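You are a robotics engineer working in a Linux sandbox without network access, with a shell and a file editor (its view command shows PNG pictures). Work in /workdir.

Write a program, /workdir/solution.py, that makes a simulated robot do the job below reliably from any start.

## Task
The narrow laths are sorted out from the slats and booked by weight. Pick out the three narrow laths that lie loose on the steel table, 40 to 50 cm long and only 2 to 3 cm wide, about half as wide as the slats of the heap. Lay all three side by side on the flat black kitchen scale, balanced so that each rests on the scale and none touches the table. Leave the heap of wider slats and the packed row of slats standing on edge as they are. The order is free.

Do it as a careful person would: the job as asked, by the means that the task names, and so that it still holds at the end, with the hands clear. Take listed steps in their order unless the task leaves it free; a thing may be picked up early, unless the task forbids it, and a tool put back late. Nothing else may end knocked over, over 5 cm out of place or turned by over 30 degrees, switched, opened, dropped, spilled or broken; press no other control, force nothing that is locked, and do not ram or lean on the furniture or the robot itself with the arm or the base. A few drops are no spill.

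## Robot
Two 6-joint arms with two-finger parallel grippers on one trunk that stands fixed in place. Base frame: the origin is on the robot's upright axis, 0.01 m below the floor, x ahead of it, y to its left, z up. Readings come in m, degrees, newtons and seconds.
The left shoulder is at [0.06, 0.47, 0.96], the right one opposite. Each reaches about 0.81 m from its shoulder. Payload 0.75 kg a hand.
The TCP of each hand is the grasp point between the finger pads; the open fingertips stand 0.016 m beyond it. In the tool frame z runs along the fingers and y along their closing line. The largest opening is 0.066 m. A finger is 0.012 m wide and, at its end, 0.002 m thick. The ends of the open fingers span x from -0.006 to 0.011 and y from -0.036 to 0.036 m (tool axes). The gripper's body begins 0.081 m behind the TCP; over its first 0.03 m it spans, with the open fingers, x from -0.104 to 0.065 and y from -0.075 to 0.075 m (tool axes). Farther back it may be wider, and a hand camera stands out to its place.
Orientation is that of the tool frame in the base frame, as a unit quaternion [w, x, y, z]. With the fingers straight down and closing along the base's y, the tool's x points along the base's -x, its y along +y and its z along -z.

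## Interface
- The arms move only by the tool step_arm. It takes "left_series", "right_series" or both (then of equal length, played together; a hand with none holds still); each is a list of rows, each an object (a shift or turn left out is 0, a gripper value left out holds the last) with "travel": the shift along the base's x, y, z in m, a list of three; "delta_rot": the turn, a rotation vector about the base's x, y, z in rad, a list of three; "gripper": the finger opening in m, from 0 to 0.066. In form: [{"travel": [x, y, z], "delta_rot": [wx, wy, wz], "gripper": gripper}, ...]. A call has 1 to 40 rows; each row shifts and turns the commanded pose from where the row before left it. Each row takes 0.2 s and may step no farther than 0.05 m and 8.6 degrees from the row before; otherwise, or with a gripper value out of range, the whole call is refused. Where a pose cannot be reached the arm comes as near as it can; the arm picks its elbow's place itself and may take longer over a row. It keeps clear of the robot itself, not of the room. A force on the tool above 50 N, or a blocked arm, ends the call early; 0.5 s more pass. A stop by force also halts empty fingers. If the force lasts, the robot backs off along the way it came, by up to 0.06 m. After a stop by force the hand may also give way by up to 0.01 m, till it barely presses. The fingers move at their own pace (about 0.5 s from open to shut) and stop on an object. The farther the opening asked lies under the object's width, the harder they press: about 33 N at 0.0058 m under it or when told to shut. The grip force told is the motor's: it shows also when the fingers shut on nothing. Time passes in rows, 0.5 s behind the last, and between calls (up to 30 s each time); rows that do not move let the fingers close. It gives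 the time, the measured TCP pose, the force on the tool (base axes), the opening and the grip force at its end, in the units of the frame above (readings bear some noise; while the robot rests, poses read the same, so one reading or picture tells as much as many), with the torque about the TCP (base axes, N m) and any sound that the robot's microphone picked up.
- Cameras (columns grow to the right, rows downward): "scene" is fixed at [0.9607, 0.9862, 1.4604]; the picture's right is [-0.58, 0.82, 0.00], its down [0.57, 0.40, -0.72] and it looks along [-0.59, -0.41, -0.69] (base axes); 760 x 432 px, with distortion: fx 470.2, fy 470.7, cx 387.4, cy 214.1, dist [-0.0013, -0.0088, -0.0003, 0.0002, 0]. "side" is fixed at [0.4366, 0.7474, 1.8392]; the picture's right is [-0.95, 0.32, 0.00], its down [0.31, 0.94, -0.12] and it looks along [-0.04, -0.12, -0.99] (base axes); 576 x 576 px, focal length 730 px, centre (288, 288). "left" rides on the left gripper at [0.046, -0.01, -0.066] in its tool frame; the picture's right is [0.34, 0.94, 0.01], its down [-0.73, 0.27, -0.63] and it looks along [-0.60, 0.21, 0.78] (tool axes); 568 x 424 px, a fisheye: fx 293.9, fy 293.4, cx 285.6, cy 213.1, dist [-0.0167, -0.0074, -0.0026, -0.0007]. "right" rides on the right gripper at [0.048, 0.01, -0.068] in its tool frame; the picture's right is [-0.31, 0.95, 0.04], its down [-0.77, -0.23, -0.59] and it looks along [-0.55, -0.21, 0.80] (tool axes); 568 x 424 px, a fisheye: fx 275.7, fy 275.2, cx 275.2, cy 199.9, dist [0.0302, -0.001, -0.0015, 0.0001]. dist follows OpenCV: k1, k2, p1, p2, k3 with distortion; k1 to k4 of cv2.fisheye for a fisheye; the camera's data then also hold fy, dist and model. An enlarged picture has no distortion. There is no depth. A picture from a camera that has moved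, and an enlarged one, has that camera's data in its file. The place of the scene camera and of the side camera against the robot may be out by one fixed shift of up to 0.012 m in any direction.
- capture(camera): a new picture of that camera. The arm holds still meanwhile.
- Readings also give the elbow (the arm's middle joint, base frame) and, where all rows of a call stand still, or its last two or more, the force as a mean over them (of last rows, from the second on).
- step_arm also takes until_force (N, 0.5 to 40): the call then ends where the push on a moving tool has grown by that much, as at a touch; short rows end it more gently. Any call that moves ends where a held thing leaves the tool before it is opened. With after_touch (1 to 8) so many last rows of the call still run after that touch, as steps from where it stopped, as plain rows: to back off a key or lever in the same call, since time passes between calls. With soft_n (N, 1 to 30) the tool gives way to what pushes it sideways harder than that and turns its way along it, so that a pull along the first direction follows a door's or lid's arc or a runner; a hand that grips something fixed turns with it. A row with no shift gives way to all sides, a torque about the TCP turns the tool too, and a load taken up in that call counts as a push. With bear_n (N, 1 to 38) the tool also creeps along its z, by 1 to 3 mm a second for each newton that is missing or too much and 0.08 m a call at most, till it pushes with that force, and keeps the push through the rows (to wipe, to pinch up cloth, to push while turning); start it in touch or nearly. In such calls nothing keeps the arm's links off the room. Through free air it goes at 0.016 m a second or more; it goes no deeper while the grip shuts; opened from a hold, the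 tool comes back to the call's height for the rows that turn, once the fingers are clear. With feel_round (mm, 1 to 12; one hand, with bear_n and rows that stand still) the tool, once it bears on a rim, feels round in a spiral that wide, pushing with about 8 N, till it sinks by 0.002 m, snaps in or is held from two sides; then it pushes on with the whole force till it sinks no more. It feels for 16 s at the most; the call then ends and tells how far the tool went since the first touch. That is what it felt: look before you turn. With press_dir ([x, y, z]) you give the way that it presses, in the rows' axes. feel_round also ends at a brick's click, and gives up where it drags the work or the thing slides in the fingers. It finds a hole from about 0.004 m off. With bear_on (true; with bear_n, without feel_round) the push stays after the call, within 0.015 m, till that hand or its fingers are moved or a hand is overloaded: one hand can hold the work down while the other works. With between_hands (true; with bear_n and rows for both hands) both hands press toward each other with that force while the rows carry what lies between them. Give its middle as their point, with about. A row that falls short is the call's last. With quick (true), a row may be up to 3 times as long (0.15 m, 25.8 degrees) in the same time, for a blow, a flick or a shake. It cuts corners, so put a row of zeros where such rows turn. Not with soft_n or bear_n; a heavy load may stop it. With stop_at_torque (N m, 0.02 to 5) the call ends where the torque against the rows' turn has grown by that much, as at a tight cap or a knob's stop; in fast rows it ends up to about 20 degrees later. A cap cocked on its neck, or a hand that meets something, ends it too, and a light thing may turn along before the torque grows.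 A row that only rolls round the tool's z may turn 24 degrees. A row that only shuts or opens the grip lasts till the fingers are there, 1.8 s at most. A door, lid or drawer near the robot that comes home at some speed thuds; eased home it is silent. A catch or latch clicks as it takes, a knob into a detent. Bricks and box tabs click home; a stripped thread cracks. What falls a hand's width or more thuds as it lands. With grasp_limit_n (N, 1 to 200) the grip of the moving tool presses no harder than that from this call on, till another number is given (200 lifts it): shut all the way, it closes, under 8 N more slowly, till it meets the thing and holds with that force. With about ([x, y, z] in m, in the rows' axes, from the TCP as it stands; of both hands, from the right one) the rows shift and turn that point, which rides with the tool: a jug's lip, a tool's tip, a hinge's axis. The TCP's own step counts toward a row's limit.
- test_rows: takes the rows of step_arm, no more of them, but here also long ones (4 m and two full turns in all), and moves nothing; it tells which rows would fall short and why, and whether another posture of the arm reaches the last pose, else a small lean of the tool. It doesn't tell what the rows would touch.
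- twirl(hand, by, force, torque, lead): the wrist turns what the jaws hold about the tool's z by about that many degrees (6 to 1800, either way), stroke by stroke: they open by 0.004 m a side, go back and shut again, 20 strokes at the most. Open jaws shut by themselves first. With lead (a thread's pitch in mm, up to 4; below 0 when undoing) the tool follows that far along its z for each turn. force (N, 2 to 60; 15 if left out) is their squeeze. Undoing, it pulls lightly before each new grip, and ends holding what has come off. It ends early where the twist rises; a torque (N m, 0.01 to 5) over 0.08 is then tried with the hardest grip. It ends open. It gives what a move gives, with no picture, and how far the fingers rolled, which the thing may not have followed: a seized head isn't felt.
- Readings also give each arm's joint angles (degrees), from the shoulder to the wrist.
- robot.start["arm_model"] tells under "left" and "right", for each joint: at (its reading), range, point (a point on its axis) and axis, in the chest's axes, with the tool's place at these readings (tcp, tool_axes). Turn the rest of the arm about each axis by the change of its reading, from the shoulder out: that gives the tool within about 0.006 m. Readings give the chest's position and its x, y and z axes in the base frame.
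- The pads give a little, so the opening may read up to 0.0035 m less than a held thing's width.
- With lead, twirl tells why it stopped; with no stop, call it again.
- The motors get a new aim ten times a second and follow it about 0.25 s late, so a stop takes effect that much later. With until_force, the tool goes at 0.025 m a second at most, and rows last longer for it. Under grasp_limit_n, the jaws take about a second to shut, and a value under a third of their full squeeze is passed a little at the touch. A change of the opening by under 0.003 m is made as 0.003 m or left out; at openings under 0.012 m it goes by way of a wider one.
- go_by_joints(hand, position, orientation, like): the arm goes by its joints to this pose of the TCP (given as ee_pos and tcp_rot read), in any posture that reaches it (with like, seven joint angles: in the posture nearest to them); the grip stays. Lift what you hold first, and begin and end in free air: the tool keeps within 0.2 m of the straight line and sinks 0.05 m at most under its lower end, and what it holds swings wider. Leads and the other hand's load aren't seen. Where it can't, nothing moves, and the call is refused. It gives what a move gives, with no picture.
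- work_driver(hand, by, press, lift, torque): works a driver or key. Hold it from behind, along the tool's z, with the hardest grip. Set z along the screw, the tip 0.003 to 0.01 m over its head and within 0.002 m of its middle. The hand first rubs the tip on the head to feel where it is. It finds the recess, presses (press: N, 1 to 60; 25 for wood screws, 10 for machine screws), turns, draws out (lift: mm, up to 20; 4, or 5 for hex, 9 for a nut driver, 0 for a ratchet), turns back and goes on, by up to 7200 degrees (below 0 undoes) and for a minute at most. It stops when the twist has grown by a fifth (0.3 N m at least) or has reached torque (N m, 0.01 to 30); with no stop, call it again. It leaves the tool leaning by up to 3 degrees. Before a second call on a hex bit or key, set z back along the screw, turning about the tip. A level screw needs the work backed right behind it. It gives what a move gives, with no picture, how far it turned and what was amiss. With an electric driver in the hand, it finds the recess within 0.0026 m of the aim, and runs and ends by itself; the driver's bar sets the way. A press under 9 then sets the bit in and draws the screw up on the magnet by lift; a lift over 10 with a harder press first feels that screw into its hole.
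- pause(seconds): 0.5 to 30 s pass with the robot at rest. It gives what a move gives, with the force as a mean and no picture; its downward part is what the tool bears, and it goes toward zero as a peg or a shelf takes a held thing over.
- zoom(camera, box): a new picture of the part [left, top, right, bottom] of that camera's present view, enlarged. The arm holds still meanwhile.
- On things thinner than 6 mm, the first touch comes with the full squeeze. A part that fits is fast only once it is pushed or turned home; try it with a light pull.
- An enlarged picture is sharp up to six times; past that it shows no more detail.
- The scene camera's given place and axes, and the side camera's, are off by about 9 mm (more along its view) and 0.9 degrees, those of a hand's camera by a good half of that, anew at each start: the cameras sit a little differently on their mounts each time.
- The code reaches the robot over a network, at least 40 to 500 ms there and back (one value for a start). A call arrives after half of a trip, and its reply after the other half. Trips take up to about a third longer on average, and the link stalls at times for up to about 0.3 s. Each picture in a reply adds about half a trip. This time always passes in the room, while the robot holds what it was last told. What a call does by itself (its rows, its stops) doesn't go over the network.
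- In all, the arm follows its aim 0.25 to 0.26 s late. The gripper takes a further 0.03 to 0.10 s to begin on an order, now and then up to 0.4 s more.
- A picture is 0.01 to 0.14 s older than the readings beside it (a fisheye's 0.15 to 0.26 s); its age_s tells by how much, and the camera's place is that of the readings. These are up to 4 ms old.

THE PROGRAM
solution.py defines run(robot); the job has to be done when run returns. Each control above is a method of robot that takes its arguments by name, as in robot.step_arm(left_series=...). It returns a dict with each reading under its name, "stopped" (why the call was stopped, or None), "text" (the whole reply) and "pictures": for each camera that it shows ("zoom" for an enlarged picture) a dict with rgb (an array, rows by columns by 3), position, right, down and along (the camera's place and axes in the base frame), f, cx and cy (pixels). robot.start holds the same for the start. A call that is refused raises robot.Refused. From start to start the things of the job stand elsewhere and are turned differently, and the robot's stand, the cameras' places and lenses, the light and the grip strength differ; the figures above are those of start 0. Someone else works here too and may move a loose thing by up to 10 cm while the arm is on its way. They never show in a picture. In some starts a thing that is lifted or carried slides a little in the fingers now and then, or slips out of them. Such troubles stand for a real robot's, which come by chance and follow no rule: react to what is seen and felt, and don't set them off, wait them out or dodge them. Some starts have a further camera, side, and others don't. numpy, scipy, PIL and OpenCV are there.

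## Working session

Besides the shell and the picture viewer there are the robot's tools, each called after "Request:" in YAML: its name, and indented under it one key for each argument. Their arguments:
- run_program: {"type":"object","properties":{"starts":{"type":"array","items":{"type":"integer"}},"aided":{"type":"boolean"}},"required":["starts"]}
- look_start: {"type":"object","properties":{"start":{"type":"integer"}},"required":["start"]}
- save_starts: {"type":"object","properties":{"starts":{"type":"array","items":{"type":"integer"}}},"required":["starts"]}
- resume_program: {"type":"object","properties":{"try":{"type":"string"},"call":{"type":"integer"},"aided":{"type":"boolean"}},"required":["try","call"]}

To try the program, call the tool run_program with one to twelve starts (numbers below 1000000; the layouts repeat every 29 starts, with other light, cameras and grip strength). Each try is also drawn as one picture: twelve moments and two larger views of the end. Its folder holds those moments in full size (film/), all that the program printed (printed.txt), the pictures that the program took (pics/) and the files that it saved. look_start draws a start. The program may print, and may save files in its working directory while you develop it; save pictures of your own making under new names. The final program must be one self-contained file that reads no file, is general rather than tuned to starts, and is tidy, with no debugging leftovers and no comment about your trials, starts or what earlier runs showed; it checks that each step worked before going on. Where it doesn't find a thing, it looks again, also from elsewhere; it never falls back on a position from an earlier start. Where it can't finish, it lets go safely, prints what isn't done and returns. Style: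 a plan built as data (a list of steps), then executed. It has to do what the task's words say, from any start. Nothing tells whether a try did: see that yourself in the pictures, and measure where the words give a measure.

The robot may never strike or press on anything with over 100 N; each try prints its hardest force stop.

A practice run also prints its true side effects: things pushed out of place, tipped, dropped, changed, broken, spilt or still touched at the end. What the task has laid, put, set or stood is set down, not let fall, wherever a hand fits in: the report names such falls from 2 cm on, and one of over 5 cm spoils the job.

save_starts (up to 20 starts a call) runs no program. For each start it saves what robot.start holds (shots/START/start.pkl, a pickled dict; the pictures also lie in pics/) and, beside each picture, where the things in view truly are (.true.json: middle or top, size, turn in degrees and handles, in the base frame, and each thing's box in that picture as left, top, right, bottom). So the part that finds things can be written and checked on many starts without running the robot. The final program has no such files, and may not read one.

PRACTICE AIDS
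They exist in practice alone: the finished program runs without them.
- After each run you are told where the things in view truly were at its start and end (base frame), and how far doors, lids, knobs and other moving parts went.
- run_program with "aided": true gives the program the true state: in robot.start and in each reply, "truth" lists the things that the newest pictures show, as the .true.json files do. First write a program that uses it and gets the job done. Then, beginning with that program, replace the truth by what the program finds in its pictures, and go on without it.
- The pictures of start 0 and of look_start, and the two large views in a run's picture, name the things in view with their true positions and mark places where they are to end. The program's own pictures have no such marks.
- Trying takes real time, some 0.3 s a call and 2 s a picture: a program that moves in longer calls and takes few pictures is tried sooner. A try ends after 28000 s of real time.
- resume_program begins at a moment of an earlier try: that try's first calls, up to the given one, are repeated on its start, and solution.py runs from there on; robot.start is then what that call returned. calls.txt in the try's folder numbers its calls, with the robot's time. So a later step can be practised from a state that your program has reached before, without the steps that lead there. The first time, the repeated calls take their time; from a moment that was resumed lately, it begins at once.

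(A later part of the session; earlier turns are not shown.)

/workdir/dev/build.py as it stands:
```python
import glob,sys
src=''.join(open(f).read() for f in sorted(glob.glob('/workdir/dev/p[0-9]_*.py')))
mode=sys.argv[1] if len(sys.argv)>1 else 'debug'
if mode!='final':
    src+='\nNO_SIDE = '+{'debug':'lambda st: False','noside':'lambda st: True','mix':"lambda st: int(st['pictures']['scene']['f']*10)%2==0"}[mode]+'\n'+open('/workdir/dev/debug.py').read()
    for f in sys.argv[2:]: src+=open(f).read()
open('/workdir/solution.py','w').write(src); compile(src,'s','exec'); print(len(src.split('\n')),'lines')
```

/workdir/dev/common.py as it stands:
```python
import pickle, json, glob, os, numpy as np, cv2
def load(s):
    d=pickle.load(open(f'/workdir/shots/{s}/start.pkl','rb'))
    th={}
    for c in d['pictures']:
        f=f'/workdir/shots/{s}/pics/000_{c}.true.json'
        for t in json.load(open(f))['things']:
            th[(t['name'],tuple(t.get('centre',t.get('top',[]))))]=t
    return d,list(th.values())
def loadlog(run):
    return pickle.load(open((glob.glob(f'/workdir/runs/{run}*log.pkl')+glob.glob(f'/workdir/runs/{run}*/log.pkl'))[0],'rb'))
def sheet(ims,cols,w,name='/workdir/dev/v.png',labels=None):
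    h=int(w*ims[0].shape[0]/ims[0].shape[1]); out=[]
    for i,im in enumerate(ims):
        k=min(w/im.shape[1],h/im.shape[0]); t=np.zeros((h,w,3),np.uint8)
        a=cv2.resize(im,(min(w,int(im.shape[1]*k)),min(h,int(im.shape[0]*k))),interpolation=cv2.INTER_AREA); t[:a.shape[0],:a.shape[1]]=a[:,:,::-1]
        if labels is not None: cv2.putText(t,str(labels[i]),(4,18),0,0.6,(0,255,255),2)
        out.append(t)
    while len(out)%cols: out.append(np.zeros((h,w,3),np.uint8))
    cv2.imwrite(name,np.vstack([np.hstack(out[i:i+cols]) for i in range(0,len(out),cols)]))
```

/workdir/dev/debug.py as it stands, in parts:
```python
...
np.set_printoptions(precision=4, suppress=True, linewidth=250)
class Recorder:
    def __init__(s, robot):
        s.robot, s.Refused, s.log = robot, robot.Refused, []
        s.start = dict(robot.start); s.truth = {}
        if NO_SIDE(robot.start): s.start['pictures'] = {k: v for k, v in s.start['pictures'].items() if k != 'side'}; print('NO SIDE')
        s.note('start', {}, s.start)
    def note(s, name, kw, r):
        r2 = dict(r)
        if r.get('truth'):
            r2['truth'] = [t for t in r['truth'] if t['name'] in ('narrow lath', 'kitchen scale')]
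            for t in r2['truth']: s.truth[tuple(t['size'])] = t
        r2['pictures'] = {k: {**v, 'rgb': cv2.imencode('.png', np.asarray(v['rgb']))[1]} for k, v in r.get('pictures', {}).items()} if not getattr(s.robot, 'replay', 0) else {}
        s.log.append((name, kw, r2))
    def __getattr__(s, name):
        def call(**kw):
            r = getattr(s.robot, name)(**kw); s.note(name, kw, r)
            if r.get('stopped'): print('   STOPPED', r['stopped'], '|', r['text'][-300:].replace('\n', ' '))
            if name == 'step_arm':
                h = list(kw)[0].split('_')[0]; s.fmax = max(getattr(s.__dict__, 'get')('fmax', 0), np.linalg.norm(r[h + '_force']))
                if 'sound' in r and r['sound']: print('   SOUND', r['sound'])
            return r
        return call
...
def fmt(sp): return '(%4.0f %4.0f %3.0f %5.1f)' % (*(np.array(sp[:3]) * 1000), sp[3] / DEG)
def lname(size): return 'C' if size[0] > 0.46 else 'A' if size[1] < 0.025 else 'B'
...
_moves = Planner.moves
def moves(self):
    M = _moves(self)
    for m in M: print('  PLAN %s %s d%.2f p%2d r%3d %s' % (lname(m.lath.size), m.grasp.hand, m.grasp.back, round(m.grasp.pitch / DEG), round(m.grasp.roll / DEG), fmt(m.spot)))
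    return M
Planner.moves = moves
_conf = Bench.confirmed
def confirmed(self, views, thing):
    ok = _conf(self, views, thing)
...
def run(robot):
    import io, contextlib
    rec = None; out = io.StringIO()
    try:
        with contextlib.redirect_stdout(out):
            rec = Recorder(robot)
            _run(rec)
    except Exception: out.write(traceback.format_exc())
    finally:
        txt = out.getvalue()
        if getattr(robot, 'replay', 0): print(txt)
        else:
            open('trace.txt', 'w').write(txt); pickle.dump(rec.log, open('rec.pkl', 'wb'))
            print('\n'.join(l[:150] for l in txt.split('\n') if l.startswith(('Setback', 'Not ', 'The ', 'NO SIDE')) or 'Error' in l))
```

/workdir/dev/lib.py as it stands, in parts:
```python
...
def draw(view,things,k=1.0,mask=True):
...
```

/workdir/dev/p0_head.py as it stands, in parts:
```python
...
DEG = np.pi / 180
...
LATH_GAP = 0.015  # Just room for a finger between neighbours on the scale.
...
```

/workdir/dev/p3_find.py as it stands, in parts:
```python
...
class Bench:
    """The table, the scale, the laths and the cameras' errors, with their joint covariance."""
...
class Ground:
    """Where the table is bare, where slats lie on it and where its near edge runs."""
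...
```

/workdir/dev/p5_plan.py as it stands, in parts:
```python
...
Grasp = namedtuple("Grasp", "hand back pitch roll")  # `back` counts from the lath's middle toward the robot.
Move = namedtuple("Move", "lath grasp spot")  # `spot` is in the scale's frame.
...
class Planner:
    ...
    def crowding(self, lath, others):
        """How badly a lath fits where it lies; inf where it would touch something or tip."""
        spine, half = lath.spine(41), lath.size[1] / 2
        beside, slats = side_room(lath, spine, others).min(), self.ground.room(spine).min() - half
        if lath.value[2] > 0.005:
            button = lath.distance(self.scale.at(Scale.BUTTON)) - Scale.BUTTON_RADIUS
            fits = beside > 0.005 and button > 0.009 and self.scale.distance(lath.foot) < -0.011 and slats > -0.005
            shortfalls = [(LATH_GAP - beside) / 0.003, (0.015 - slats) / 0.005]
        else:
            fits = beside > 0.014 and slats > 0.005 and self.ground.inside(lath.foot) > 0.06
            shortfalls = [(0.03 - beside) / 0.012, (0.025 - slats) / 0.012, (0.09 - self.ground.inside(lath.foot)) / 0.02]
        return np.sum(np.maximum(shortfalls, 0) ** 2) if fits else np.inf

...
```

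View /workdir/runs/006_start1/film.png

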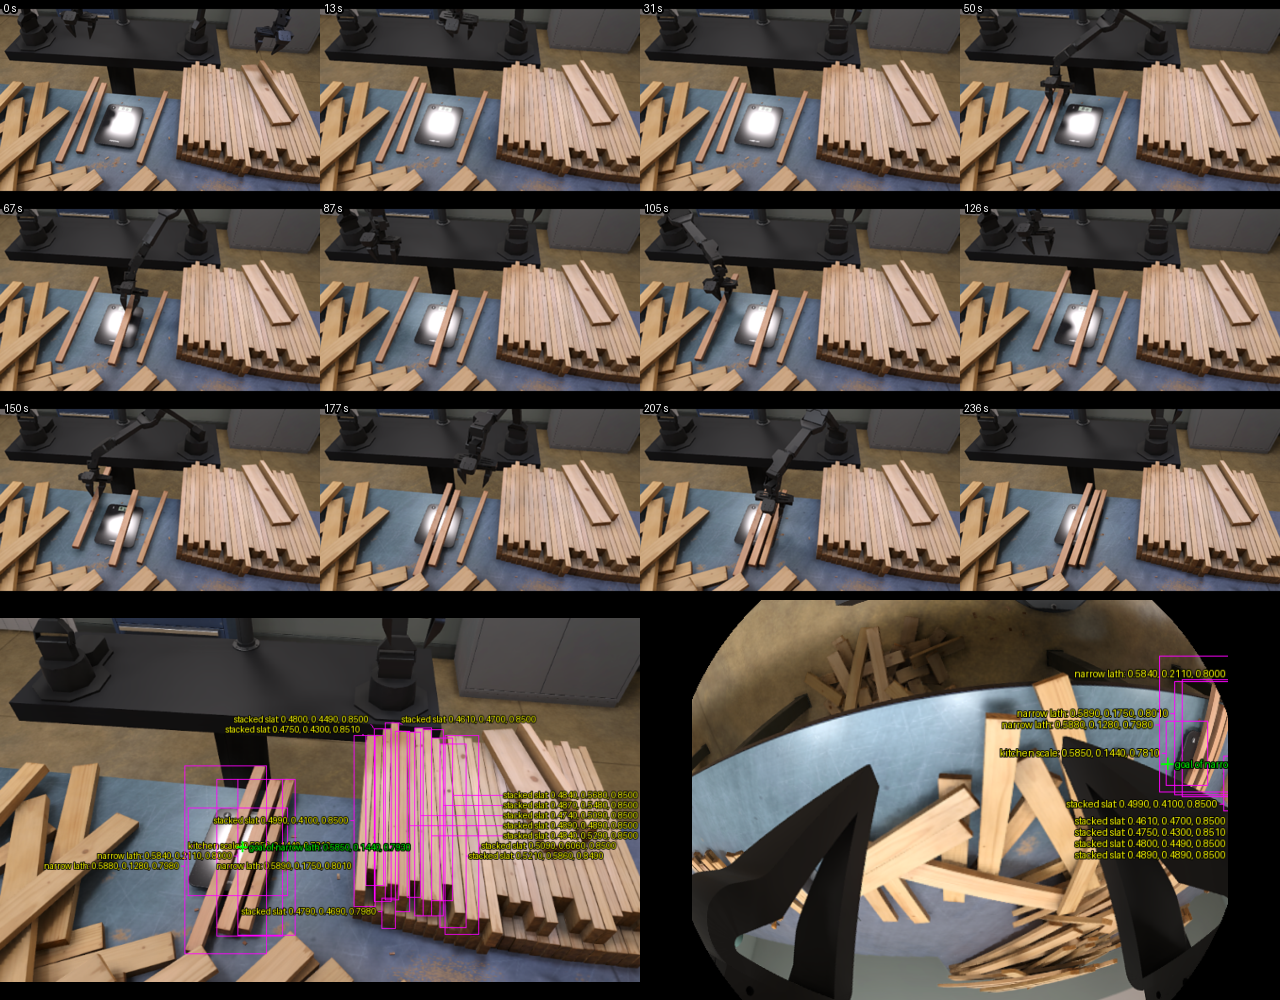

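```bash
cd /workdir; head -32 runs/006_start1/printed.txt; ls runs/006_start1/film runs/006_start1/pics | grep -v json | tr '\n' ' '; cd dev; python - <<'E'
from common import *
F=sorted(glob.glob('../runs/006_start1/film/*.png')+glob.glob('../runs/006_start1/film/*.jpg'))
ims=[cv2.imread(f)[:,:,::-1] for f in F]; print([i.shape for i in ims])
sheet([ims[i] for i in (3,4,8,9)],2,760,labels=[3,4,8,9])
E
```

```text
survey   # 17 t   30 cpu2.0 F24 tab+2
     B ( -41 -137   0   4.2) p-0.4 r 0.2 [402.1  27.4  21.7] TRUE ( -40 -137   0   4.0) tilt 0
     C ( -37 -198   0   2.4) p-0.4 r 0.0 [496.2  27.5  16.4] TRUE ( -35 -198  -0   3.0) tilt 0
     A ( -33  146   1  -6.6) p-0.4 r-0.3 [403.5  20.9  20.6] TRUE ( -33  146  -0  -6.0) tilt 0
  PLAN B left d0.06 p30 r -2 (   0   26  17   0.0)
  PLAN C right d0.06 p15 r  2 ( -97 -153   0   2.4)
  PLAN C left d0.03 p25 r -2 (   0  -16  17   0.0)
  PLAN A left d0.01 p10 r  0 ( -10   65  17   0.0)
hover    # 23 t   40 cpu0.4 F25 l r0.564 z 91 w66.0 tab+2 B ( -42 -137   0   4.2) p-0.5 r 0.8 [402.   27.6  21.2] TRUE ( -40 -137   0   4.0) tilt 0
   GONE scale [(0.53, 36)]
straddle # 29 t   50 cpu0.4 F20 l r0.555 z 20 w51.6 tab+3 B ( -42 -138   0   4.0) p-0.5 r 0.8 [401.9  27.6  21.1] TRUE ( -40 -137   0   4.0) tilt 0
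grip     # 30 t   51 cpu0.0 F19 l r0.555 z 20 w27.4 tab+3 B ( -42 -138   0   4.0) p-0.5 r 0.8 [401.9  27.6  21.1] TRUE ( -38 -135   0   3.0) tilt 1
lift     # 36 t   56 cpu0.3 F26 l r0.557 z 57 w27.4 tab+3 B ( -41 -139  37   3.3) p-0.1 r-2.3 [401.8  27.6  21.2] TRUE ( -37 -138  36   4.0) tilt 2
carry    # 41 t   62 cpu0.3 F21 l r0.467 z 65 w27.3 tab+2 B (   0   28  41   0.6) p 3.9 r-3.6 [401.8  27.6  21.3] TRUE (   2   28  40   1.0) tilt 6
lower    # 44 t   68 cpu0.0 F17 l r0.455 z 39 w27.3 tab+2 B (   0   28  41   0.6) p 3.9 r-3.6 [401.8  27.6  21.3] TRUE (   2   27  18   1.0) tilt 2
release  # 52 t   76 cpu0.4 F15 l r0.469 z121 w66.0 tab+2 B (   1   27  19   0.4) p-0.3 r 0.3 [401.5  27.5  21.7] TRUE (   2   26  18   1.0) tilt 0
hover    # 60 t   90 cpu0.3 F27 r r0.561 z 90 w66.0 tab+3 C ( -37 -198  -0   2.5) p-0.6 r-0.2 [496.2  27.3  16.6] TRUE ( -35 -198  -0   3.0) tilt 0
straddle # 66 t  100 cpu0.1 F14 r r0.552 z 18 w51.0 tab+3 C ( -38 -196  -0   2.7) p-0.6 r-0.2 [496.4  27.3  16.6] TRUE ( -35 -198  -0   3.0) tilt 0
grip     # 67 t  101 cpu0.0 F 1 r r0.552 z 18 w27.4 tab+3 C ( -38 -196  -0   2.7) p-0.6 r-0.2 [496.4  27.3  16.6] TRUE ( -34 -199  -0   3.0) tilt 0
lift     # 73 t  105 cpu0.3 F11 r r0.554 z 37 w27.4 tab+3 C ( -38 -197  18   2.9) p-0.2 r 1.3 [496.7  27.3  16.6] TRUE ( -35 -197  18   3.0) tilt 1
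carry    # 78 t  110 cpu0.3 F12 r r0.554 z 39 w27.3 tab+3 C ( -97 -155  20   2.8) p 0.0 r 1.7 [496.8  27.3  16.6] TRUE ( -94 -156  20   3.0) tilt 1
lower    # 80 t  115 cpu0.0 F 8 r r0.551 z 21 w27.3 tab+3 C ( -97 -155  20   2.8) p 0.0 r 1.7 [496.8  27.3  16.6] TRUE ( -94 -155   1   3.0) tilt 2
release  # 88 t  123 cpu0.3 F 9 r r0.564 z 98 w66.0 tab+3 C ( -99 -154  -1   2.2) p 0.0 r 0.2 [496.9  27.3  16.6] TRUE ( -94 -154  -0   3.0) tilt 0
hover    # 96 t  137 cpu0.3 F24 l r0.564 z 88 w66.0 tab+3 C ( -98 -154  -0   2.3) p-0.1 r 0.3 [496.9  27.4  16.5] TRUE ( -94 -154  -0   3.0) tilt 0
straddle #102 t  146 cpu0.1 F19 l r0.558 z 20 w51.0 tab+3 C ( -98 -156  -0   2.0) p-0.1 r 0.3 [496.8  27.4  16.5] TRUE ( -94 -154  -0   3.0) tilt 0
grip     #103 t  148 cpu0.0 F10 l r0.558 z 21 w27.5 tab+3 C ( -98 -156  -0   2.0) p-0.1 r 0.3 [496.8  27.4  16.5] TRUE ( -93 -155   1   3.0) tilt 1
lift     #109 t  153 cpu0.3 F11 l r0.563 z 56 w27.4 tab+3 C ( -97 -153  35   3.0) p-0.2 r-0.5 [496.9  27.4  16.6] TRUE ( -94 -152  35   3.0) tilt 0
carry    #114 t  159 cpu0.3 F26 l r0.534 z 66 w27.4 tab+2 C (   2  -20  45   0.3) p 0.1 r-3.0 [497.   27.4  16.5] TRUE (   5  -20  43   1.0) tilt 4
lower    #116 t  164 cpu0.0 F 8 l r0.526 z 41 w27.4 tab+2 C (   2  -20  45   0.3) p 0.1 r-3.0 [497.   27.4  16.5] TRUE (   4  -16  19   0.0) tilt 4
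release  #124 t  172 cpu0.3 F 9 l r0.541 z119 w66.0 tab+3 C (   5  -16  18  -0.2) p-0.1 r 0.3 [496.8  27.4  16.5] TRUE (   4  -16  18   0.0) tilt 0
hover    #131 t  181 cpu0.3 F24 l r0.498 z105 w66.0 tab+3 A ( -34  146   1  -6.6) p-0.5 r-0.8 [403.6  20.8  20.4] TRUE ( -33  146  -0  -6.0) tilt 0
straddle #136 t  188 cpu0.1 F 8 l r0.487 z 20 w45.0 tab+3 A ( -36  141   1  -6.5) p-0.5 r-1.3 [403.9  21.1  20.2] TRUE ( -33  146  -0  -6.0) tilt 0
runs/006_start1/film: 00_0s.png 01_13s.png 02_31s.png 03_50s.png 04_67s.png 05_87s.png 06_105s.png 07_126s.png 08_150s.png 09_177s.png 10_207s.png 11_236s.png  runs/006_start1/pics: 000_left.png 000_right.png 000_scene.png 000_side.png 004_scene.png 005_side.png 009_left.png 012_left.png 018_right.png 020_zoom.png 021_zoom.png 027_left.png 028_zoom.png 029_zoom.png 033_left.png 043_left.png 044_zoom.png 045_zoom.png 049_left.png 050_zoom.png 051_zoom.png 062_left.png 063_zoom.png 064_zoom.png 072_right.png 073_zoom.png 074_zoom.png 078_right.png 088_right.png 089_zoom.png 090_zoom.png 093_right.png 094_zoom.png 096_zoom.png 105_right.png 106_zoom.png 107_zoom.png 115_left.png 116_zoom.png 117_zoom.png 121_left.png 130_left.png 131_zoom.png 132_zoom.png 136_left.png 137_zoom.png 138_zoom.png 147_left.png 148_zoom.png 149_zoom.png 155_left.png 156_zoom.png 157_zoom.png 160_left.png 167_left.png 168_zoom.png 169_zoom.png 173_left.png 174_zoom.png 175_zoom.png 185_left.png 186_zoom.png 187_zoom.png 192_left.png 195_left.png 200_right.png 202_zoom.png 203_zoom.png [(400, 640, 3), (400, 640, 3), (400, 640, 3), (400, 640, 3), (400, 640, 3), (400, 640, 3), (400, 640, 3), (400, 640, 3), (400, 640, 3), (400, 640, 3), (400, 640, 3), (400, 640, 3)]
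```

View /workdir/dev/v.png

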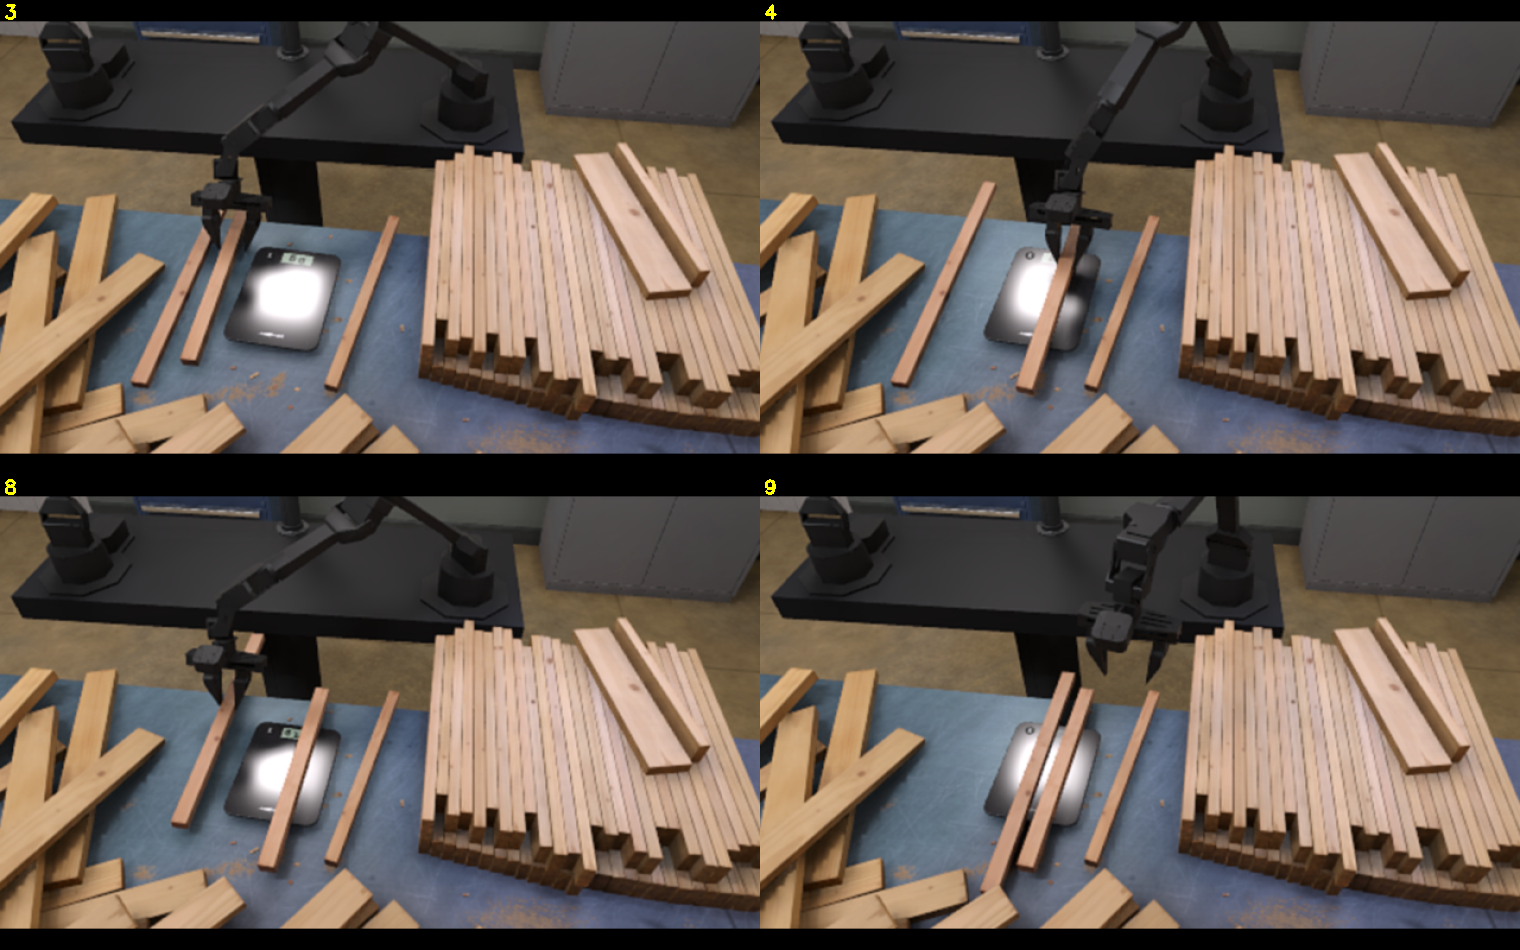

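```bash
cd /workdir/dev; python - <<'E'
s=open('debug.py').read()
s=s.replace("getattr(s.robot, 'replay', 0)","REPLAY").replace("getattr(robot, 'replay', 0)","REPLAY")
s=s.replace("class Recorder:","REPLAY = False\nPLANS = []\nclass Recorder:")
s=s.replace("    M = _moves(self)\n","""    M = _moves(self)
    if REPLAY and PLANS:
        for m in M: print('  NOW  %s %s d%.2f p%2d r%3d %s' % (lname(m.lath.size), m.grasp.hand, m.grasp.back, round(m.grasp.pitch / DEG), round(m.grasp.roll / DEG), fmt(m.spot)))
        M = [Move(min(self.laths, key=lambda l: np.linalg.norm(l.foot - f)), Grasp(*g), sp) for f, g, sp in PLANS.pop(0)]
    else: PLANS.append([(m.lath.foot, tuple(m.grasp), m.spot) for m in M])
""")
s=s.replace("pickle.dump(rec.log,","pickle.dump((rec.log, PLANS),")
open('debug.py','w').write(s)
s=open('p5_plan.py').read()
s=s.replace("shortfalls = [(LATH_GAP - beside) / 0.003, (0.015 - slats) / 0.005]","shortfalls = [(LATH_GAP - beside) / 0.003, (0.07 - slats) / 0.012]")
open('p5_plan.py','w').write(s)
E
cat > replay.py <<'E'
from lib import *
import lib
G=lib.__dict__; G['NO_SIDE']=lambda st: False
exec(compile(open('/workdir/dev/debug.py').read(),'/workdir/dev/debug.py','exec'),G); G['REPLAY']=True
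class End(BaseException): pass
class Replay:
    class Refused(Exception): pass
    def __init__(s,run):
        s.log,plans=pickle.load(open(glob.glob(f'/workdir/runs/{run}/rec.pkl')[0],'rb')); G['PLANS'][:]=plans
        s.i=0; s.last=s.start=s.get(0)
    def get(s,i):
        r=dict(s.log[i][2]); r['pictures']={k:{**v,'rgb':cv2.imdecode(v['rgb'],1)} for k,v in r['pictures'].items()}; return r
    def step_arm(s,**k):
        if s.i+1<len(s.log) and s.log[s.i+1][0]=='step_arm':
            only=lambda k:not any('travel' in r for r in list(k.values())[0])
            if only(k):
                j=s.i+1
                while j<len(s.log) and s.log[j][0]=='step_arm' and not only(s.log[j][1]): j+=1
                if j<len(s.log) and s.log[j][0]=='step_arm': s.i=j; s.last=s.get(j)
            elif not only(s.log[s.i+1][1]): s.i+=1; s.last=s.get(s.i)
        return s.last
    def seek(s,name,cam=None):
        s.i+=1
        while s.i<len(s.log) and (s.log[s.i][0]!=name or s.log[s.i][1].get('camera')!=cam): s.i+=1
        if s.i>=len(s.log): raise End()
        return s.get(s.i)
    def pause(s,**k): s.last=s.seek('pause'); return s.last
    def capture(s,camera): return s.seek('capture',camera)
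    def zoom(s,camera,box): return s.seek('zoom',camera)
SHOTS=[];GROUNDS=[]
_upd=Bench.update
def play(run,want=lambda i:False):
    rb=Replay(run)
    def upd(self,views,*a,**k):
        r=_upd(self,views,*a,**k)
        if want(rb.i): SHOTS.extend((f'{run[-6:]} #{rb.i}',draw(v,self.things)) for v in views)
        return r
    Bench.update=upd
    try: G['run'](rb)
    except End: pass
_gi=Ground.__init__
def gi(self,views,things,*a):
    import copy
    _gi(self,views,things,*a); GROUNDS.append((self,views,copy.deepcopy(things)))
Ground.__init__=gi
if __name__=='__main__':
    W=[int(x) for x in sys.argv[2:]]
    play(sys.argv[1],lambda i:any(abs(i-w)<=1 for w in W))
    if SHOTS: sheet([s[1] for s in SHOTS],3,568,labels=[s[0] for s in SHOTS])
E
python build.py
```

```text
1601 lines
```

Request:
run_program:
  starts: [1,0,15,19,20,22]
  aided: true

```text
start 1: the program ran to its end; ended at 235 s after 172 calls; force stops 0; side effects: none; picture: runs/007_start1/film.png
truly, at the start (base frame, m): narrow lath middle [0.562, 0.292, 0.782], turned -10.0 degrees; kitchen scale middle [0.585, 0.144, 0.781], turned -94.0 degrees; narrow lath middle [0.536, 0.01, 0.783], turned 0.0 degrees; narrow lath middle [0.536, -0.051, 0.78], turned -1.0 degrees; short wooden slat middle [0.406, 0.81, 0.898], turned 11.0 degrees; short wide slat middle [0.422, 0.757, 0.885], turned 11.0 degrees; stacked slat middle [0.489, 0.764, 0.849], turned -1.0 degrees; stacked slat middle [0.495, 0.783, 0.849], turned -1.0 degrees; stacked slat middle [0.498, 0.706, 0.849], turned -1.0 degrees; stacked slat middle [0.5, 0.686, 0.849], turned -1.0 degrees; stacked slat middle [0.493, 0.666, 0.849], turned -1.0 degrees; stacked slat middle [0.514, 0.724, 0.85],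 turned -1.0 degrees; stacked slat middle [0.519, 0.744, 0.85], turned -1.0 degrees; stacked slat middle [0.515, 0.803, 0.849], turned -1.0 degrees; stacked slat middle [0.486, 0.88, 0.85], turned -1.0 degrees; stacked slat middle [0.506, 0.841, 0.85], turned -1.0 degrees
truly, at the end (base frame, m): narrow lath middle [0.591, 0.213, 0.8], turned -4.0 degrees; kitchen scale middle [0.585, 0.144, 0.781], turned -94.0 degrees; narrow lath middle [0.589, 0.171, 0.801], turned -5.0 degrees; narrow lath middle [0.525, 0.134, 0.798], turned -5.0 degrees; stacked slat middle [0.461, 0.47, 0.85], turned -1.0 degrees; stacked slat middle [0.474, 0.509, 0.85], turned -1.0 degrees; stacked slat middle [0.475, 0.43, 0.851], turned -1.0 degrees; stacked slat middle [0.48, 0.449, 0.85], turned -1.0 degrees; stacked slat middle [0.489, 0.489, 0.85], turned -1.0 degrees; stacked slat middle [0.484, 0.529, 0.85], turned -1.0 degrees; stacked slat middle [0.487, 0.548, 0.85], turned -1.0 degrees; stacked slat middle [0.484, 0.568, 0.85], turned -1.0 degrees; stacked slat middle [0.499, 0.41, 0.85], turned -1.0 degrees; stacked slat middle [0.509, 0.606, 0.85], turned -1.0 degrees; stacked slat middle [0.521, 0.586, 0.849], turned -1.0 degrees; stacked slat middle [0.479, 0.469, 0.798], turned -1.0 degrees
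truly, parts that move: kitchen scale tare button slides from 0 (shut) to 2 (open) mm: -0 at the start, -0 to -0 on the way, -0 at the end
The three laths lie side by side on the scale.

start 0: the program ran to its end; ended at 136 s after 127 calls; force stops 0; side effects: none; picture: runs/007_start0/film.png
truly, at the start (base frame, m): narrow lath middle [0.298, 0.81, 0.801], turned 47.0 degrees; kitchen scale middle [0.445, 0.724, 0.798], turned -41.0 degrees; narrow lath middle [0.52, 0.636, 0.801], turned 49.0 degrees; narrow lath middle [0.558, 0.575, 0.798], turned 51.0 degrees; wood crumb middle [0.268, 0.619, 0.791], turned 10.0 degrees; kitchen scale tare button middle [0.43, 0.623, 0.809], slid to -0.0 (shut 0.0, open 0.002); wood splinter middle [0.281, 0.711, 0.791], turned -65.0 degrees; stacked slat middle [0.169, 0.825, 0.868], turned 51.0 degrees; stacked slat middle [0.139, 0.819, 0.869], turned 51.0 degrees
truly, at the end (base frame, m): narrow lath middle [0.396, 0.768, 0.818], turned 48.0 degrees; kitchen scale middle [0.445, 0.724, 0.798], turned -41.0 degrees; narrow lath middle [0.425, 0.742, 0.819], turned 48.0 degrees; narrow lath middle [0.416, 0.669, 0.816], turned 49.0 degrees; kitchen scale tare button middle [0.43, 0.623, 0.809], slid to -0.0 (shut 0.0, open 0.002); wood splinter middle [0.281, 0.711, 0.791], turned -65.0 degrees
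truly, parts that move: kitchen scale tare button slides from 0 (shut) to 2 (open) mm: -0 at the start, -0 to -0 on the way, -0 at the end
The three laths lie side by side on the scale.

start 15: the program ran to its end; ended at 798 s after 566 calls; force stops 0; side effects: none; picture: runs/007_start15/film.png
truly, at the start (base frame, m): narrow lath middle [0.598, 0.261, 0.8], turned -16.0 degrees; kitchen scale middle [0.613, 0.094, 0.798], turned -80.0 degrees; narrow lath middle [0.617, -0.035, 0.8], turned 6.0 degrees; narrow lath middle [0.588, -0.089, 0.798], turned 3.0 degrees; stacked slat middle [0.512, 0.367, 0.867], turned 3.0 degrees; stacked slat middle [0.487, 0.385, 0.868], turned 3.0 degrees; stacked slat middle [0.49, 0.404, 0.868], turned 3.0 degrees; stacked slat middle [0.469, 0.423, 0.867], turned 3.0 degrees; stacked slat middle [0.495, 0.445, 0.867], turned 3.0 degrees; stacked slat middle [0.515, 0.367, 0.815], turned 3.0 degrees; stacked slat middle [0.479, 0.464, 0.868], turned 3.0 degrees; stacked slat middle [0.52, 0.387, 0.815], turned 3.0 degrees; stacked slat middle [0.508, 0.405, 0.815], turned 3.0 degrees; stacked slat middle [0.487, 0.424, 0.815], turned 3.0 degrees; stacked slat middle [0.487, 0.484, 0.868], turned 3.0 degrees; wood splinter middle [0.541, 0.21, 0.791], turned -106.0 degrees
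truly, at the end (base frame, m): narrow lath middle [0.598, 0.261, 0.8], turned -16.0 degrees; kitchen scale middle [0.613, 0.094, 0.798], turned -80.0 degrees; narrow lath middle [0.61, 0.118, 0.818], turned 10.0 degrees; narrow lath middle [0.57, 0.068, 0.816], turned 10.0 degrees; stacked slat middle [0.469, 0.423, 0.867], turned 3.0 degrees; stacked slat middle [0.479, 0.464, 0.868], turned 3.0 degrees; stacked slat middle [0.487, 0.484, 0.868], turned 3.0 degrees; stacked slat middle [0.488, 0.504, 0.868], turned 3.0 degrees; stacked slat middle [0.484, 0.523, 0.868], turned 3.0 degrees; stacked slat middle [0.495, 0.445, 0.867], turned 3.0 degrees; stacked slat middle [0.49, 0.404, 0.868], turned 3.0 degrees; stacked slat middle [0.487, 0.385, 0.868], turned 3.0 degrees; short wide slat middle [0.406, 0.706, 0.903], turned 16.0 degrees; stacked slat middle [0.506, 0.563, 0.867], turned 3.0 degrees; stacked slat middle [0.502, 0.583, 0.867], turned 3.0 degrees; stacked slat middle [0.52, 0.544, 0.867], turned 3.0 degrees
truly, parts that move: kitchen scale tare button slides from 0 (shut) to 2 (open) mm: -0 at the start, -0 to -0 on the way, -0 at the end
Setback at straddle: the lath is not where it was expected
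Setback at lift: the lath hangs too low in this grasp
Setback at lift: the lath hangs too low in this grasp
Setback at lift: the lath hangs too low in this grasp
Setback at straddle: the lath is not where it was expected
Setback at straddle: the lath is not where it was expected
Setback at straddle: the lath is not where it was expected
Setback at straddle: the lath is not where it was expected
Setback at straddle: the lath is not where it was expected
Setback at straddle: the lath is not where it was expected
Setback at straddle: the lath is not where it was expected
Setback at straddle: the lath is not where it was expected
Setback at straddle: the lath is not where it was expected
Setback at straddle: the lath is not where it was expected
Not done: 1 of the laths not found

start 19: the program ran to its end; ended at 149 s after 129 calls; force stops 0; side effects: none; picture: runs/007_start19/film.png
truly, at the start (base frame, m): narrow lath middle [0.65, -0.359, 0.8], turned -51.0 degrees; kitchen scale middle [0.573, -0.486, 0.798], turned -127.0 degrees; narrow lath middle [0.484, -0.574, 0.801], turned -44.0 degrees; narrow lath middle [0.414, -0.608, 0.798], turned 141.0 degrees; kitchen scale tare button middle [0.471, -0.479, 0.808], slid to -0.0 (shut 0.0, open 0.002); wood crumb middle [0.443, -0.432, 0.791], turned -56.0 degrees; wood crumb middle [0.457, -0.33, 0.791], turned -129.0 degrees; wood splinter middle [0.552, -0.339, 0.791], turned -115.0 degrees; stacked slat middle [0.668, -0.208, 0.867], turned -38.0 degrees; stacked slat middle [0.661, -0.178, 0.869], turned -38.0 degrees; stacked slat middle [0.67, -0.21, 0.815], turned -38.0 degrees; stacked slat middle [0.676, -0.166, 0.868], turned -38.0 degrees; stacked slat middle [0.674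, -0.138, 0.867], turned -38.0 degrees; stacked slat middle [0.687, -0.199, 0.815], turned -38.0 degrees; wood splinter middle [0.703, -0.588, 0.791], turned -84.0 degrees; wooden slat middle [0.368, -0.785, 0.809], turned -19.0 degrees
truly, at the end (base frame, m): narrow lath middle [0.61, -0.435, 0.818], turned -37.0 degrees; kitchen scale middle [0.573, -0.486, 0.798], turned -127.0 degrees; narrow lath middle [0.588, -0.468, 0.819], turned -38.0 degrees; narrow lath middle [0.515, -0.464, 0.816], turned 144.0 degrees; kitchen scale tare button middle [0.471, -0.479, 0.808], slid to -0.0 (shut 0.0, open 0.002); wood crumb middle [0.443, -0.432, 0.791], turned -56.0 degrees
truly, parts that move: kitchen scale tare button slides from 0 (shut) to 2 (open) mm: -0 at the start, -0 to -0 on the way, -0 at the end
The three laths lie side by side on the scale.

start 20: the program ran to its end; ended at 476 s after 387 calls; force stops 0; side effects: none; picture: runs/007_start20/film.png
truly, at the start (base frame, m): narrow lath middle [0.575, 0.25, 0.798], turned -9.0 degrees; kitchen scale middle [0.611, 0.083, 0.796], turned -83.0 degrees; narrow lath middle [0.597, -0.038, 0.798], turned 5.0 degrees; narrow lath middle [0.579, -0.101, 0.796], turned 5.0 degrees; stacked slat middle [0.466, 0.37, 0.866], turned 5.0 degrees; stacked slat middle [0.492, 0.353, 0.865], turned 5.0 degrees; stacked slat middle [0.469, 0.39, 0.866], turned 5.0 degrees; stacked slat middle [0.448, 0.408, 0.865], turned 5.0 degrees; stacked slat middle [0.473, 0.43, 0.865], turned 5.0 degrees; stacked slat middle [0.495, 0.353, 0.813], turned 5.0 degrees; stacked slat middle [0.456, 0.449, 0.866], turned 5.0 degrees; wood crumb middle [0.465, 0.112, 0.789], turned -63.0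 degrees; stacked slat middle [0.5, 0.373, 0.813], turned 5.0 degrees; stacked slat middle [0.487, 0.391, 0.813], turned 5.0 degrees; stacked slat middle [0.466, 0.41, 0.813], turned 5.0 degrees; stacked slat middle [0.465, 0.469, 0.866], turned 5.0 degrees
truly, at the end (base frame, m): narrow lath middle [0.597, 0.144, 0.816], turned 7.0 degrees; kitchen scale middle [0.611, 0.083, 0.796], turned -83.0 degrees; narrow lath middle [0.559, 0.099, 0.816], turned 6.0 degrees; narrow lath middle [0.556, 0.056, 0.814], turned 6.0 degrees; stacked slat middle [0.456, 0.449, 0.866], turned 5.0 degrees; stacked slat middle [0.448, 0.408, 0.865], turned 5.0 degrees; stacked slat middle [0.46, 0.508, 0.866], turned 5.0 degrees; stacked slat middle [0.465, 0.469, 0.866], turned 5.0 degrees; stacked slat middle [0.465, 0.489, 0.866], turned 5.0 degrees; stacked slat middle [0.473, 0.43, 0.865], turned 5.0 degrees; stacked slat middle [0.469, 0.39, 0.866], turned 5.0 degrees; stacked slat middle [0.466, 0.37, 0.866], turned 5.0 degrees; short wide slat middle [0.378, 0.69, 0.901], turned 18.0 degrees; stacked slat middle [0.481, 0.549, 0.865], turned 5.0 degrees; stacked slat middle [0.477, 0.569, 0.865], turned 5.0 degrees; stacked slat middle [0.495, 0.53, 0.865], turned 5.0 degrees
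truly, parts that move: kitchen scale tare button slides from 0 (shut) to 2 (open) mm: -0 at the start, -0 to -0 on the way, -0 at the end
Setback at lift: the lath hangs too low in this grasp
Setback at lift: the lath is not where it was expected
Setback at lift: the lath hangs too low in this grasp
Setback at hover: the lath is not where it was expected
Setback at straddle: the lath is not where it was expected
Setback at straddle: the lath is not where it was expected
Setback at straddle: the lath is not where it was expected
The three laths lie side by side on the scale.

start 22: the program ran to its end; ended at 321 s after 272 calls; force stops 0; side effects: none; picture: runs/007_start22/film.png
truly, at the start (base frame, m): narrow lath middle [0.574, 0.177, 0.791], turned 0.0 degrees; kitchen scale middle [0.619, 0.031, 0.789], turned -100.0 degrees; narrow lath middle [0.586, -0.102, 0.791], turned 0.0 degrees; narrow lath middle [0.569, -0.164, 0.789], turned 1.0 degrees; short wooden slat middle [0.397, 0.69, 0.907], turned 14.0 degrees; short wide slat middle [0.415, 0.638, 0.894], turned 14.0 degrees; stacked slat middle [0.474, 0.764, 0.858], turned 1.0 degrees; stacked slat middle [0.488, 0.745, 0.858], turned 1.0 degrees; stacked slat middle [0.487, 0.667, 0.858], turned 1.0 degrees; stacked slat middle [0.481, 0.648, 0.858], turned 1.0 degrees; stacked slat middle [0.496, 0.726, 0.858], turned 1.0 degrees; stacked slat middle [0.485, 0.784, 0.858], turned 1.0 degrees; stacked slat middle [0.506, 0.688, 0.858], turned 1.0 degrees; stacked slat middle [0.508, 0.707, 0.858], turned 1.0 degrees; stacked slat middle [0.483, 0.803, 0.858], turned 1.0 degrees; stacked slat middle [0.513, 0.63, 0.858], turned 1.0 degrees
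truly, at the end (base frame, m): narrow lath middle [0.615, 0.098, 0.809], turned -10.0 degrees; kitchen scale middle [0.619, 0.031, 0.789], turned -100.0 degrees; narrow lath middle [0.596, 0.059, 0.809], turned -11.0 degrees; narrow lath middle [0.559, 0.026, 0.807], turned -9.0 degrees; short wide slat middle [0.415, 0.638, 0.894], turned 14.0 degrees; short wooden slat middle [0.397, 0.69, 0.907], turned 14.0 degrees; stacked slat middle [0.486, 0.452, 0.859], turned 1.0 degrees; stacked slat middle [0.49, 0.433, 0.859], turned 1.0 degrees; stacked slat middle [0.479, 0.393, 0.858], turned 1.0 degrees; stacked slat middle [0.489, 0.413, 0.859], turned 1.0 degrees; stacked slat middle [0.469, 0.353, 0.858], turned 1.0 degrees; stacked slat middle [0.491, 0.551, 0.858], turned 1.0 degrees; stacked slat middle [0.51, 0.491, 0.858], turned 1.0 degrees; stacked slat middle [0.507, 0.511, 0.858], turned 1.0 degrees; stacked slat middle [0.495, 0.373, 0.858], turned 1.0 degrees; stacked slat middle [0.496, 0.571, 0.858], turned 1.0 degrees
truly, parts that move: kitchen scale tare button slides from 0 (shut) to 2 (open) mm: -0 at the start, -0 to -0 on the way, -0 at the end
Setback at straddle: the lath is not where it was expected
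Setback at hover: the lath is not where it was expected
Setback at straddle: the lath is not where it was expected
The three laths lie side by side on the scale.
```

```bash
cd /workdir; cat > dev/tr.sh <<'E'
#!/bin/bash
sed -E 's/\[ *[0-9]{3}\.[^]]*\]//; s/ cpu[0-9.]+//; s/ t +[0-9]+ / /; s/  +/ /g' /workdir/runs/$1/trace.txt
E
chmod +x dev/tr.sh; bash dev/tr.sh 007_start15 | grep -v '^ [ABC] ' | head -52; echo; bash dev/tr.sh 007_start20 | grep -E 'GONE|^lift|^carry|PLAN B'; echo;  bash dev/tr.sh 007_start22 | grep -A1 -E 'GONE' | cut -c1-60; bash dev/tr.sh 007_start22 | grep -E '^lift|PLAN'
```

```text
survey # 18 F25 tab-2
 PLAN A left d0.03 p20 r 0 ( -10 64 18 0.0)
 PLAN B right d0.15 p35 r 7 ( -50 25 18 0.0)
 PLAN C right d0.12 p35 r 5 ( -50 -17 18 0.0)
hover # 24 F24 l r0.498 z 90 w66.0 tab+2 A ( 15 169 0 -25.7) p-0.0 r 2.1 TRUE ( 14 167 1 -26.0) tilt 0
 GONE A [(1.0, 94)]
straddle # 27 F 7 l r0.485 z 53 w44.9 tab+2 A ( 13 166 0 -25.6) p-0.0 r 1.5 TRUE ( 14 167 1 -26.0) tilt 0
Setback at straddle: the lath is not where it was expected
recover # 30 F 9 l r0.506 z134 w66.0 tab+2 A ( 13 166 0 -25.6) p-0.0 r 1.5 TRUE ( 14 167 1 -26.0) tilt 0
survey # 44 F24 tab+2
 PLAN B right d0.15 p35 r 7 ( -50 25 17 0.0)
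 PLAN C right d0.12 p35 r 5 ( -50 -17 17 0.0)
 PLAN A left d0.03 p20 r 0 ( -10 64 17 0.0)
hover # 50 F21 r r0.498 z 99 w66.0 tab+2 B ( -20 -130 1 -4.4) p-0.1 r-0.9 TRUE ( -18 -128 0 -4.0) tilt 0
straddle # 56 F10 r r0.488 z 25 w38.0 tab+2 B ( -20 -130 1 -4.4) p-0.1 r-0.9 TRUE ( -18 -128 0 -4.0) tilt 0
grip # 57 F10 r r0.488 z 24 w27.4 tab+2 B ( -20 -130 1 -4.4) p-0.1 r-0.9 TRUE ( -19 -130 2 -4.0) tilt 7
lift # 73 F23 r r0.471 z 65 w27.4 tab+1 B ( -20 -124 26 -2.9) p 6.6 r 7.9 TRUE ( -17 -125 25 -3.0) tilt 10
Setback at lift: the lath hangs too low in this grasp
recover # 81 F17 r r0.467 z105 w66.0 tab+1 B ( -19 -128 0 -4.3) p 0.0 r 0.0 TRUE ( -19 -129 0 -4.0) tilt 0
survey # 96 F22 tab+1
 PLAN B right d0.17 p35 r 5 ( -50 25 18 0.0)
 PLAN C right d0.12 p35 r 5 ( -50 -17 18 0.0)
 PLAN A left d0.03 p20 r 0 ( -10 65 18 0.0)
hover #102 F19 r r0.490 z 94 w66.0 tab+1 B ( -20 -130 1 -4.2) p-0.1 r-0.6 TRUE ( -19 -129 0 -4.0) tilt 0
straddle #108 F12 r r0.480 z 22 w51.2 tab+1 B ( -19 -130 1 -4.2) p-0.0 r-0.6 TRUE ( -19 -129 0 -4.0) tilt 0
grip #109 F 5 r r0.480 z 22 w27.4 tab+1 B ( -19 -130 1 -4.2) p-0.0 r-0.6 TRUE ( -18 -131 1 -4.0) tilt 4
lift #125 F23 r r0.468 z 63 w27.4 tab+1 B ( -19 -125 32 -3.5) p 3.6 r 5.3 TRUE ( -18 -126 24 -4.0) tilt 8
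Setback at lift: the lath hangs too low in this grasp
recover #133 F18 r r0.468 z103 w66.0 tab+1 B ( -18 -133 0 -4.8) p 0.0 r 0.0 TRUE ( -17 -134 0 -5.0) tilt 0
survey #148 F24 tab+1
 PLAN B right d0.13 p35 r 10 ( -60 25 18 0.0)
 PLAN C right d0.12 p35 r 5 ( -50 -17 18 0.0)
 PLAN A left d0.03 p20 r 0 ( -10 65 18 0.0)
hover #154 F24 r r0.509 z 97 w66.0 tab+1 B ( -17 -135 1 -5.0) p-0.0 r-0.4 TRUE ( -17 -134 0 -5.0) tilt 0
 GONE C [(0.93, 80)]
straddle #160 F23 r r0.496 z 23 w48.2 tab+1 B ( -17 -135 1 -4.9) p-0.0 r-0.4 TRUE ( -17 -134 0 -5.0) tilt 0
grip #161 F10 r r0.498 z 22 w27.4 tab+1 B ( -17 -135 1 -4.9) p-0.0 r-0.4 TRUE ( -15 -137 3 -5.0) tilt 10
lift #177 F23 r r0.476 z 60 w27.4 tab+1 B ( -18 -129 26 -3.1) p 6.5 r10.2 TRUE ( -16 -130 26 -3.0) tilt 12
Setback at lift: the lath hangs too low in this grasp
recover #186 F19 r r0.471 z 99 w66.0 tab+1 B ( -17 -133 0 -4.6) p 0.0 r 0.0 TRUE ( -15 -133 0 -4.0) tilt 0
survey #201 F23 tab+1
 PLAN B right d0.11 p25 r 0 (-116 -120 0 -4.4)
 PLAN B left d0.10 p35 r -7 ( 0 26 18 0.0)
 PLAN A left d0.03 p20 r 0 ( -10 65 18 0.0)
 PLAN C right d0.12 p35 r 5 ( -50 -17 18 0.0)
hover #207 F26 r r0.566 z 92 w66.0 tab+1 B ( -16 -135 1 -4.4) p-0.0 r-0.2 TRUE ( -15 -133 0 -4.0) tilt 0
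 GONE C [(0.98, 94)]
straddle #213 F19 r r0.555 z 19 w47.9 tab+1 B ( -16 -135 1 -4.4) p-0.0 r-0.2 TRUE ( -15 -133 0 -4.0) tilt 0
grip #214 F11 r r0.555 z 19 w27.4 tab+1 B ( -16 -135 1 -4.4) p-0.0 r-0.2 TRUE ( -16 -134 0 -4.0) tilt 0
lift #220 F14 r r0.560 z 36 w27.4 tab+1 B ( -16 -134 18 -4.2) p 0.0 r-1.3 TRUE ( -15 -132 17 -4.0) tilt 0
carry #225 F24 r r0.492 z 45 w27.4 tab+1 B (-116 -119 28 -4.2) p-0.5 r 0.1 TRUE (-115 -118 26 -4.0) tilt 1
lower #228 F20 r r0.492 z 20 w27.4 tab+1 B (-116 -119 28 -4.2) p-0.5 r 0.1 TRUE (-116 -120 1 -5.0) tilt 1

 PLAN B left d0.14 p35 r-10 ( 0 26 17 0.0)
lift # 48 F25 l r0.561 z 63 w28.1 tab-1 B ( -33 -125 32 -4.5) p 4.7 r-14.4 TRUE ( -29 -123 26 -5.0) tilt 16
 PLAN B right d0.15 p35 r 7 ( -50 26 18 0.0)
 GONE scale [(0.45, 40)]
 GONE C [(1.0, 74)]
 GONE B [(0.9, 41), (0.52, 66), (0.66, 74)]
lift # 92 F20 r r0.457 z 65 w28.1 tab-0 B ( -27 -114 45 -0.1) p-1.0 r 6.9 TRUE ( -28 -119 23 0.0) tilt 10
 PLAN B left d0.16 p35 r -7 ( 0 26 18 0.0)
lift #133 F11 l r0.466 z 53 w21.5 tab+1 A ( -17 170 34 -17.1) p 0.3 r-0.4 TRUE ( -15 170 30 -17.0) tilt 0
carry #138 F25 l r0.555 z 49 w21.5 tab+1 A ( -11 66 30 -0.5) p 0.3 r 0.2 TRUE ( -10 66 27 0.0) tilt 2
 GONE C [(1.0, 57)]
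lift #178 F27 l r0.563 z 67 w28.1 tab+0 B ( -29 -131 29 -5.8) p 4.9 r-11.1 TRUE ( -27 -129 24 -6.0) tilt 12
 PLAN B right d0.14 p35 r 7 ( -50 22 18 0.0)
 GONE scale [(0.14, 29)]
 GONE A [(0.96, 27)]
 GONE C [(1.0, 74)]
lift #228 F19 r r0.468 z 60 w27.8 tab+0 B ( -24 -117 36 -2.1) p 1.2 r 8.9 TRUE ( -24 -119 34 -2.0) tilt 10
carry #233 F28 r r0.558 z 54 w27.8 tab+0 B ( -54 20 32 -0.1) p 0.8 r 8.1 TRUE ( -54 18 29 0.0) tilt 8
 GONE C [(1.0, 83)]
 GONE C [(1.0, 83)]
 GONE C [(1.0, 83)]
lift #357 F11 r r0.460 z 54 w28.1 tab+2 C ( -60 -177 32 -1.3) p 1.0 r 3.1 TRUE ( -58 -177 31 -1.0) tilt 2
carry #362 F29 r r0.561 z 53 w28.1 tab+2 C ( -62 -23 31 -0.1) p 0.7 r 3.9 TRUE ( -60 -24 30 0.0) tilt 3

 GONE A [(1.0, 86)]
straddle # 27 F 8 l r0.490 z 59 w44.9 tab+2 A ( -70 135 1 9.
--
 GONE C [(0.99, 86)]
straddle # 55 F12 r r0.549 z 19 w50.3 tab+1 B ( -9 -140 0 9.
--
 GONE C [(1.0, 77)]
straddle #209 F 9 l r0.569 z 50 w51.0 tab+3 C ( -97 -146 1 -
--
 GONE B [(0.26, 77), (0.36, 73), (0.51, 87)]
release #258 F10 l r0.512 z126 w66.0 tab+3 C ( -60 -16 18 1.
 PLAN A left d0.04 p25 r 0 ( -20 65 18 0.0)
 PLAN B right d0.07 p15 r 0 (-110 -138 0 2.9)
 PLAN B left d0.09 p35 r -5 ( -20 25 18 0.0)
 PLAN C right d0.03 p10 r 0 ( -96 -143 0 -2.6)
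 PLAN C left d0.09 p35 r -2 ( -60 -17 18 0.0)
 PLAN B right d0.07 p15 r 0 (-110 -137 0 2.9)
 PLAN B left d0.09 p35 r -5 ( -30 25 18 0.0)
 PLAN C right d0.03 p10 r 0 ( -96 -142 0 -2.6)
 PLAN C left d0.09 p35 r -2 ( -60 -17 18 0.0)
 PLAN A left d0.04 p25 r 0 ( -20 65 18 0.0)
lift # 62 F16 r r0.554 z 36 w27.2 tab+1 B ( -8 -139 18 9.6) p 0.1 r-0.2 TRUE ( -8 -138 17 9.0) tilt 1
lift # 97 F31 l r0.562 z 65 w27.5 tab+1 B (-107 -137 40 2.1) p 0.7 r-5.3 TRUE (-106 -134 39 2.0) tilt 3
 PLAN A left d0.04 p25 r 0 ( -20 65 18 0.0)
 PLAN C right d0.03 p10 r 0 ( -96 -142 0 -2.7)
 PLAN C left d0.09 p35 r -2 ( -60 -17 18 0.0)
lift #144 F11 l r0.490 z 53 w21.1 tab+1 A ( -71 136 34 9.7) p 0.4 r 0.4 TRUE ( -70 136 32 10.0) tilt 1
lift #181 F10 r r0.545 z 35 w27.2 tab+2 C ( -13 -205 16 9.9) p 0.6 r-2.9 TRUE ( -13 -203 16 10.0) tilt 1
 PLAN C left d0.09 p35 r -2 ( -60 -17 18 1.5)
lift #243 F11 l r0.569 z 58 w27.5 tab+3 C ( -95 -145 33 -2.7) p 0.1 r-2.0 TRUE ( -94 -143 32 -3.0) tilt 1
```

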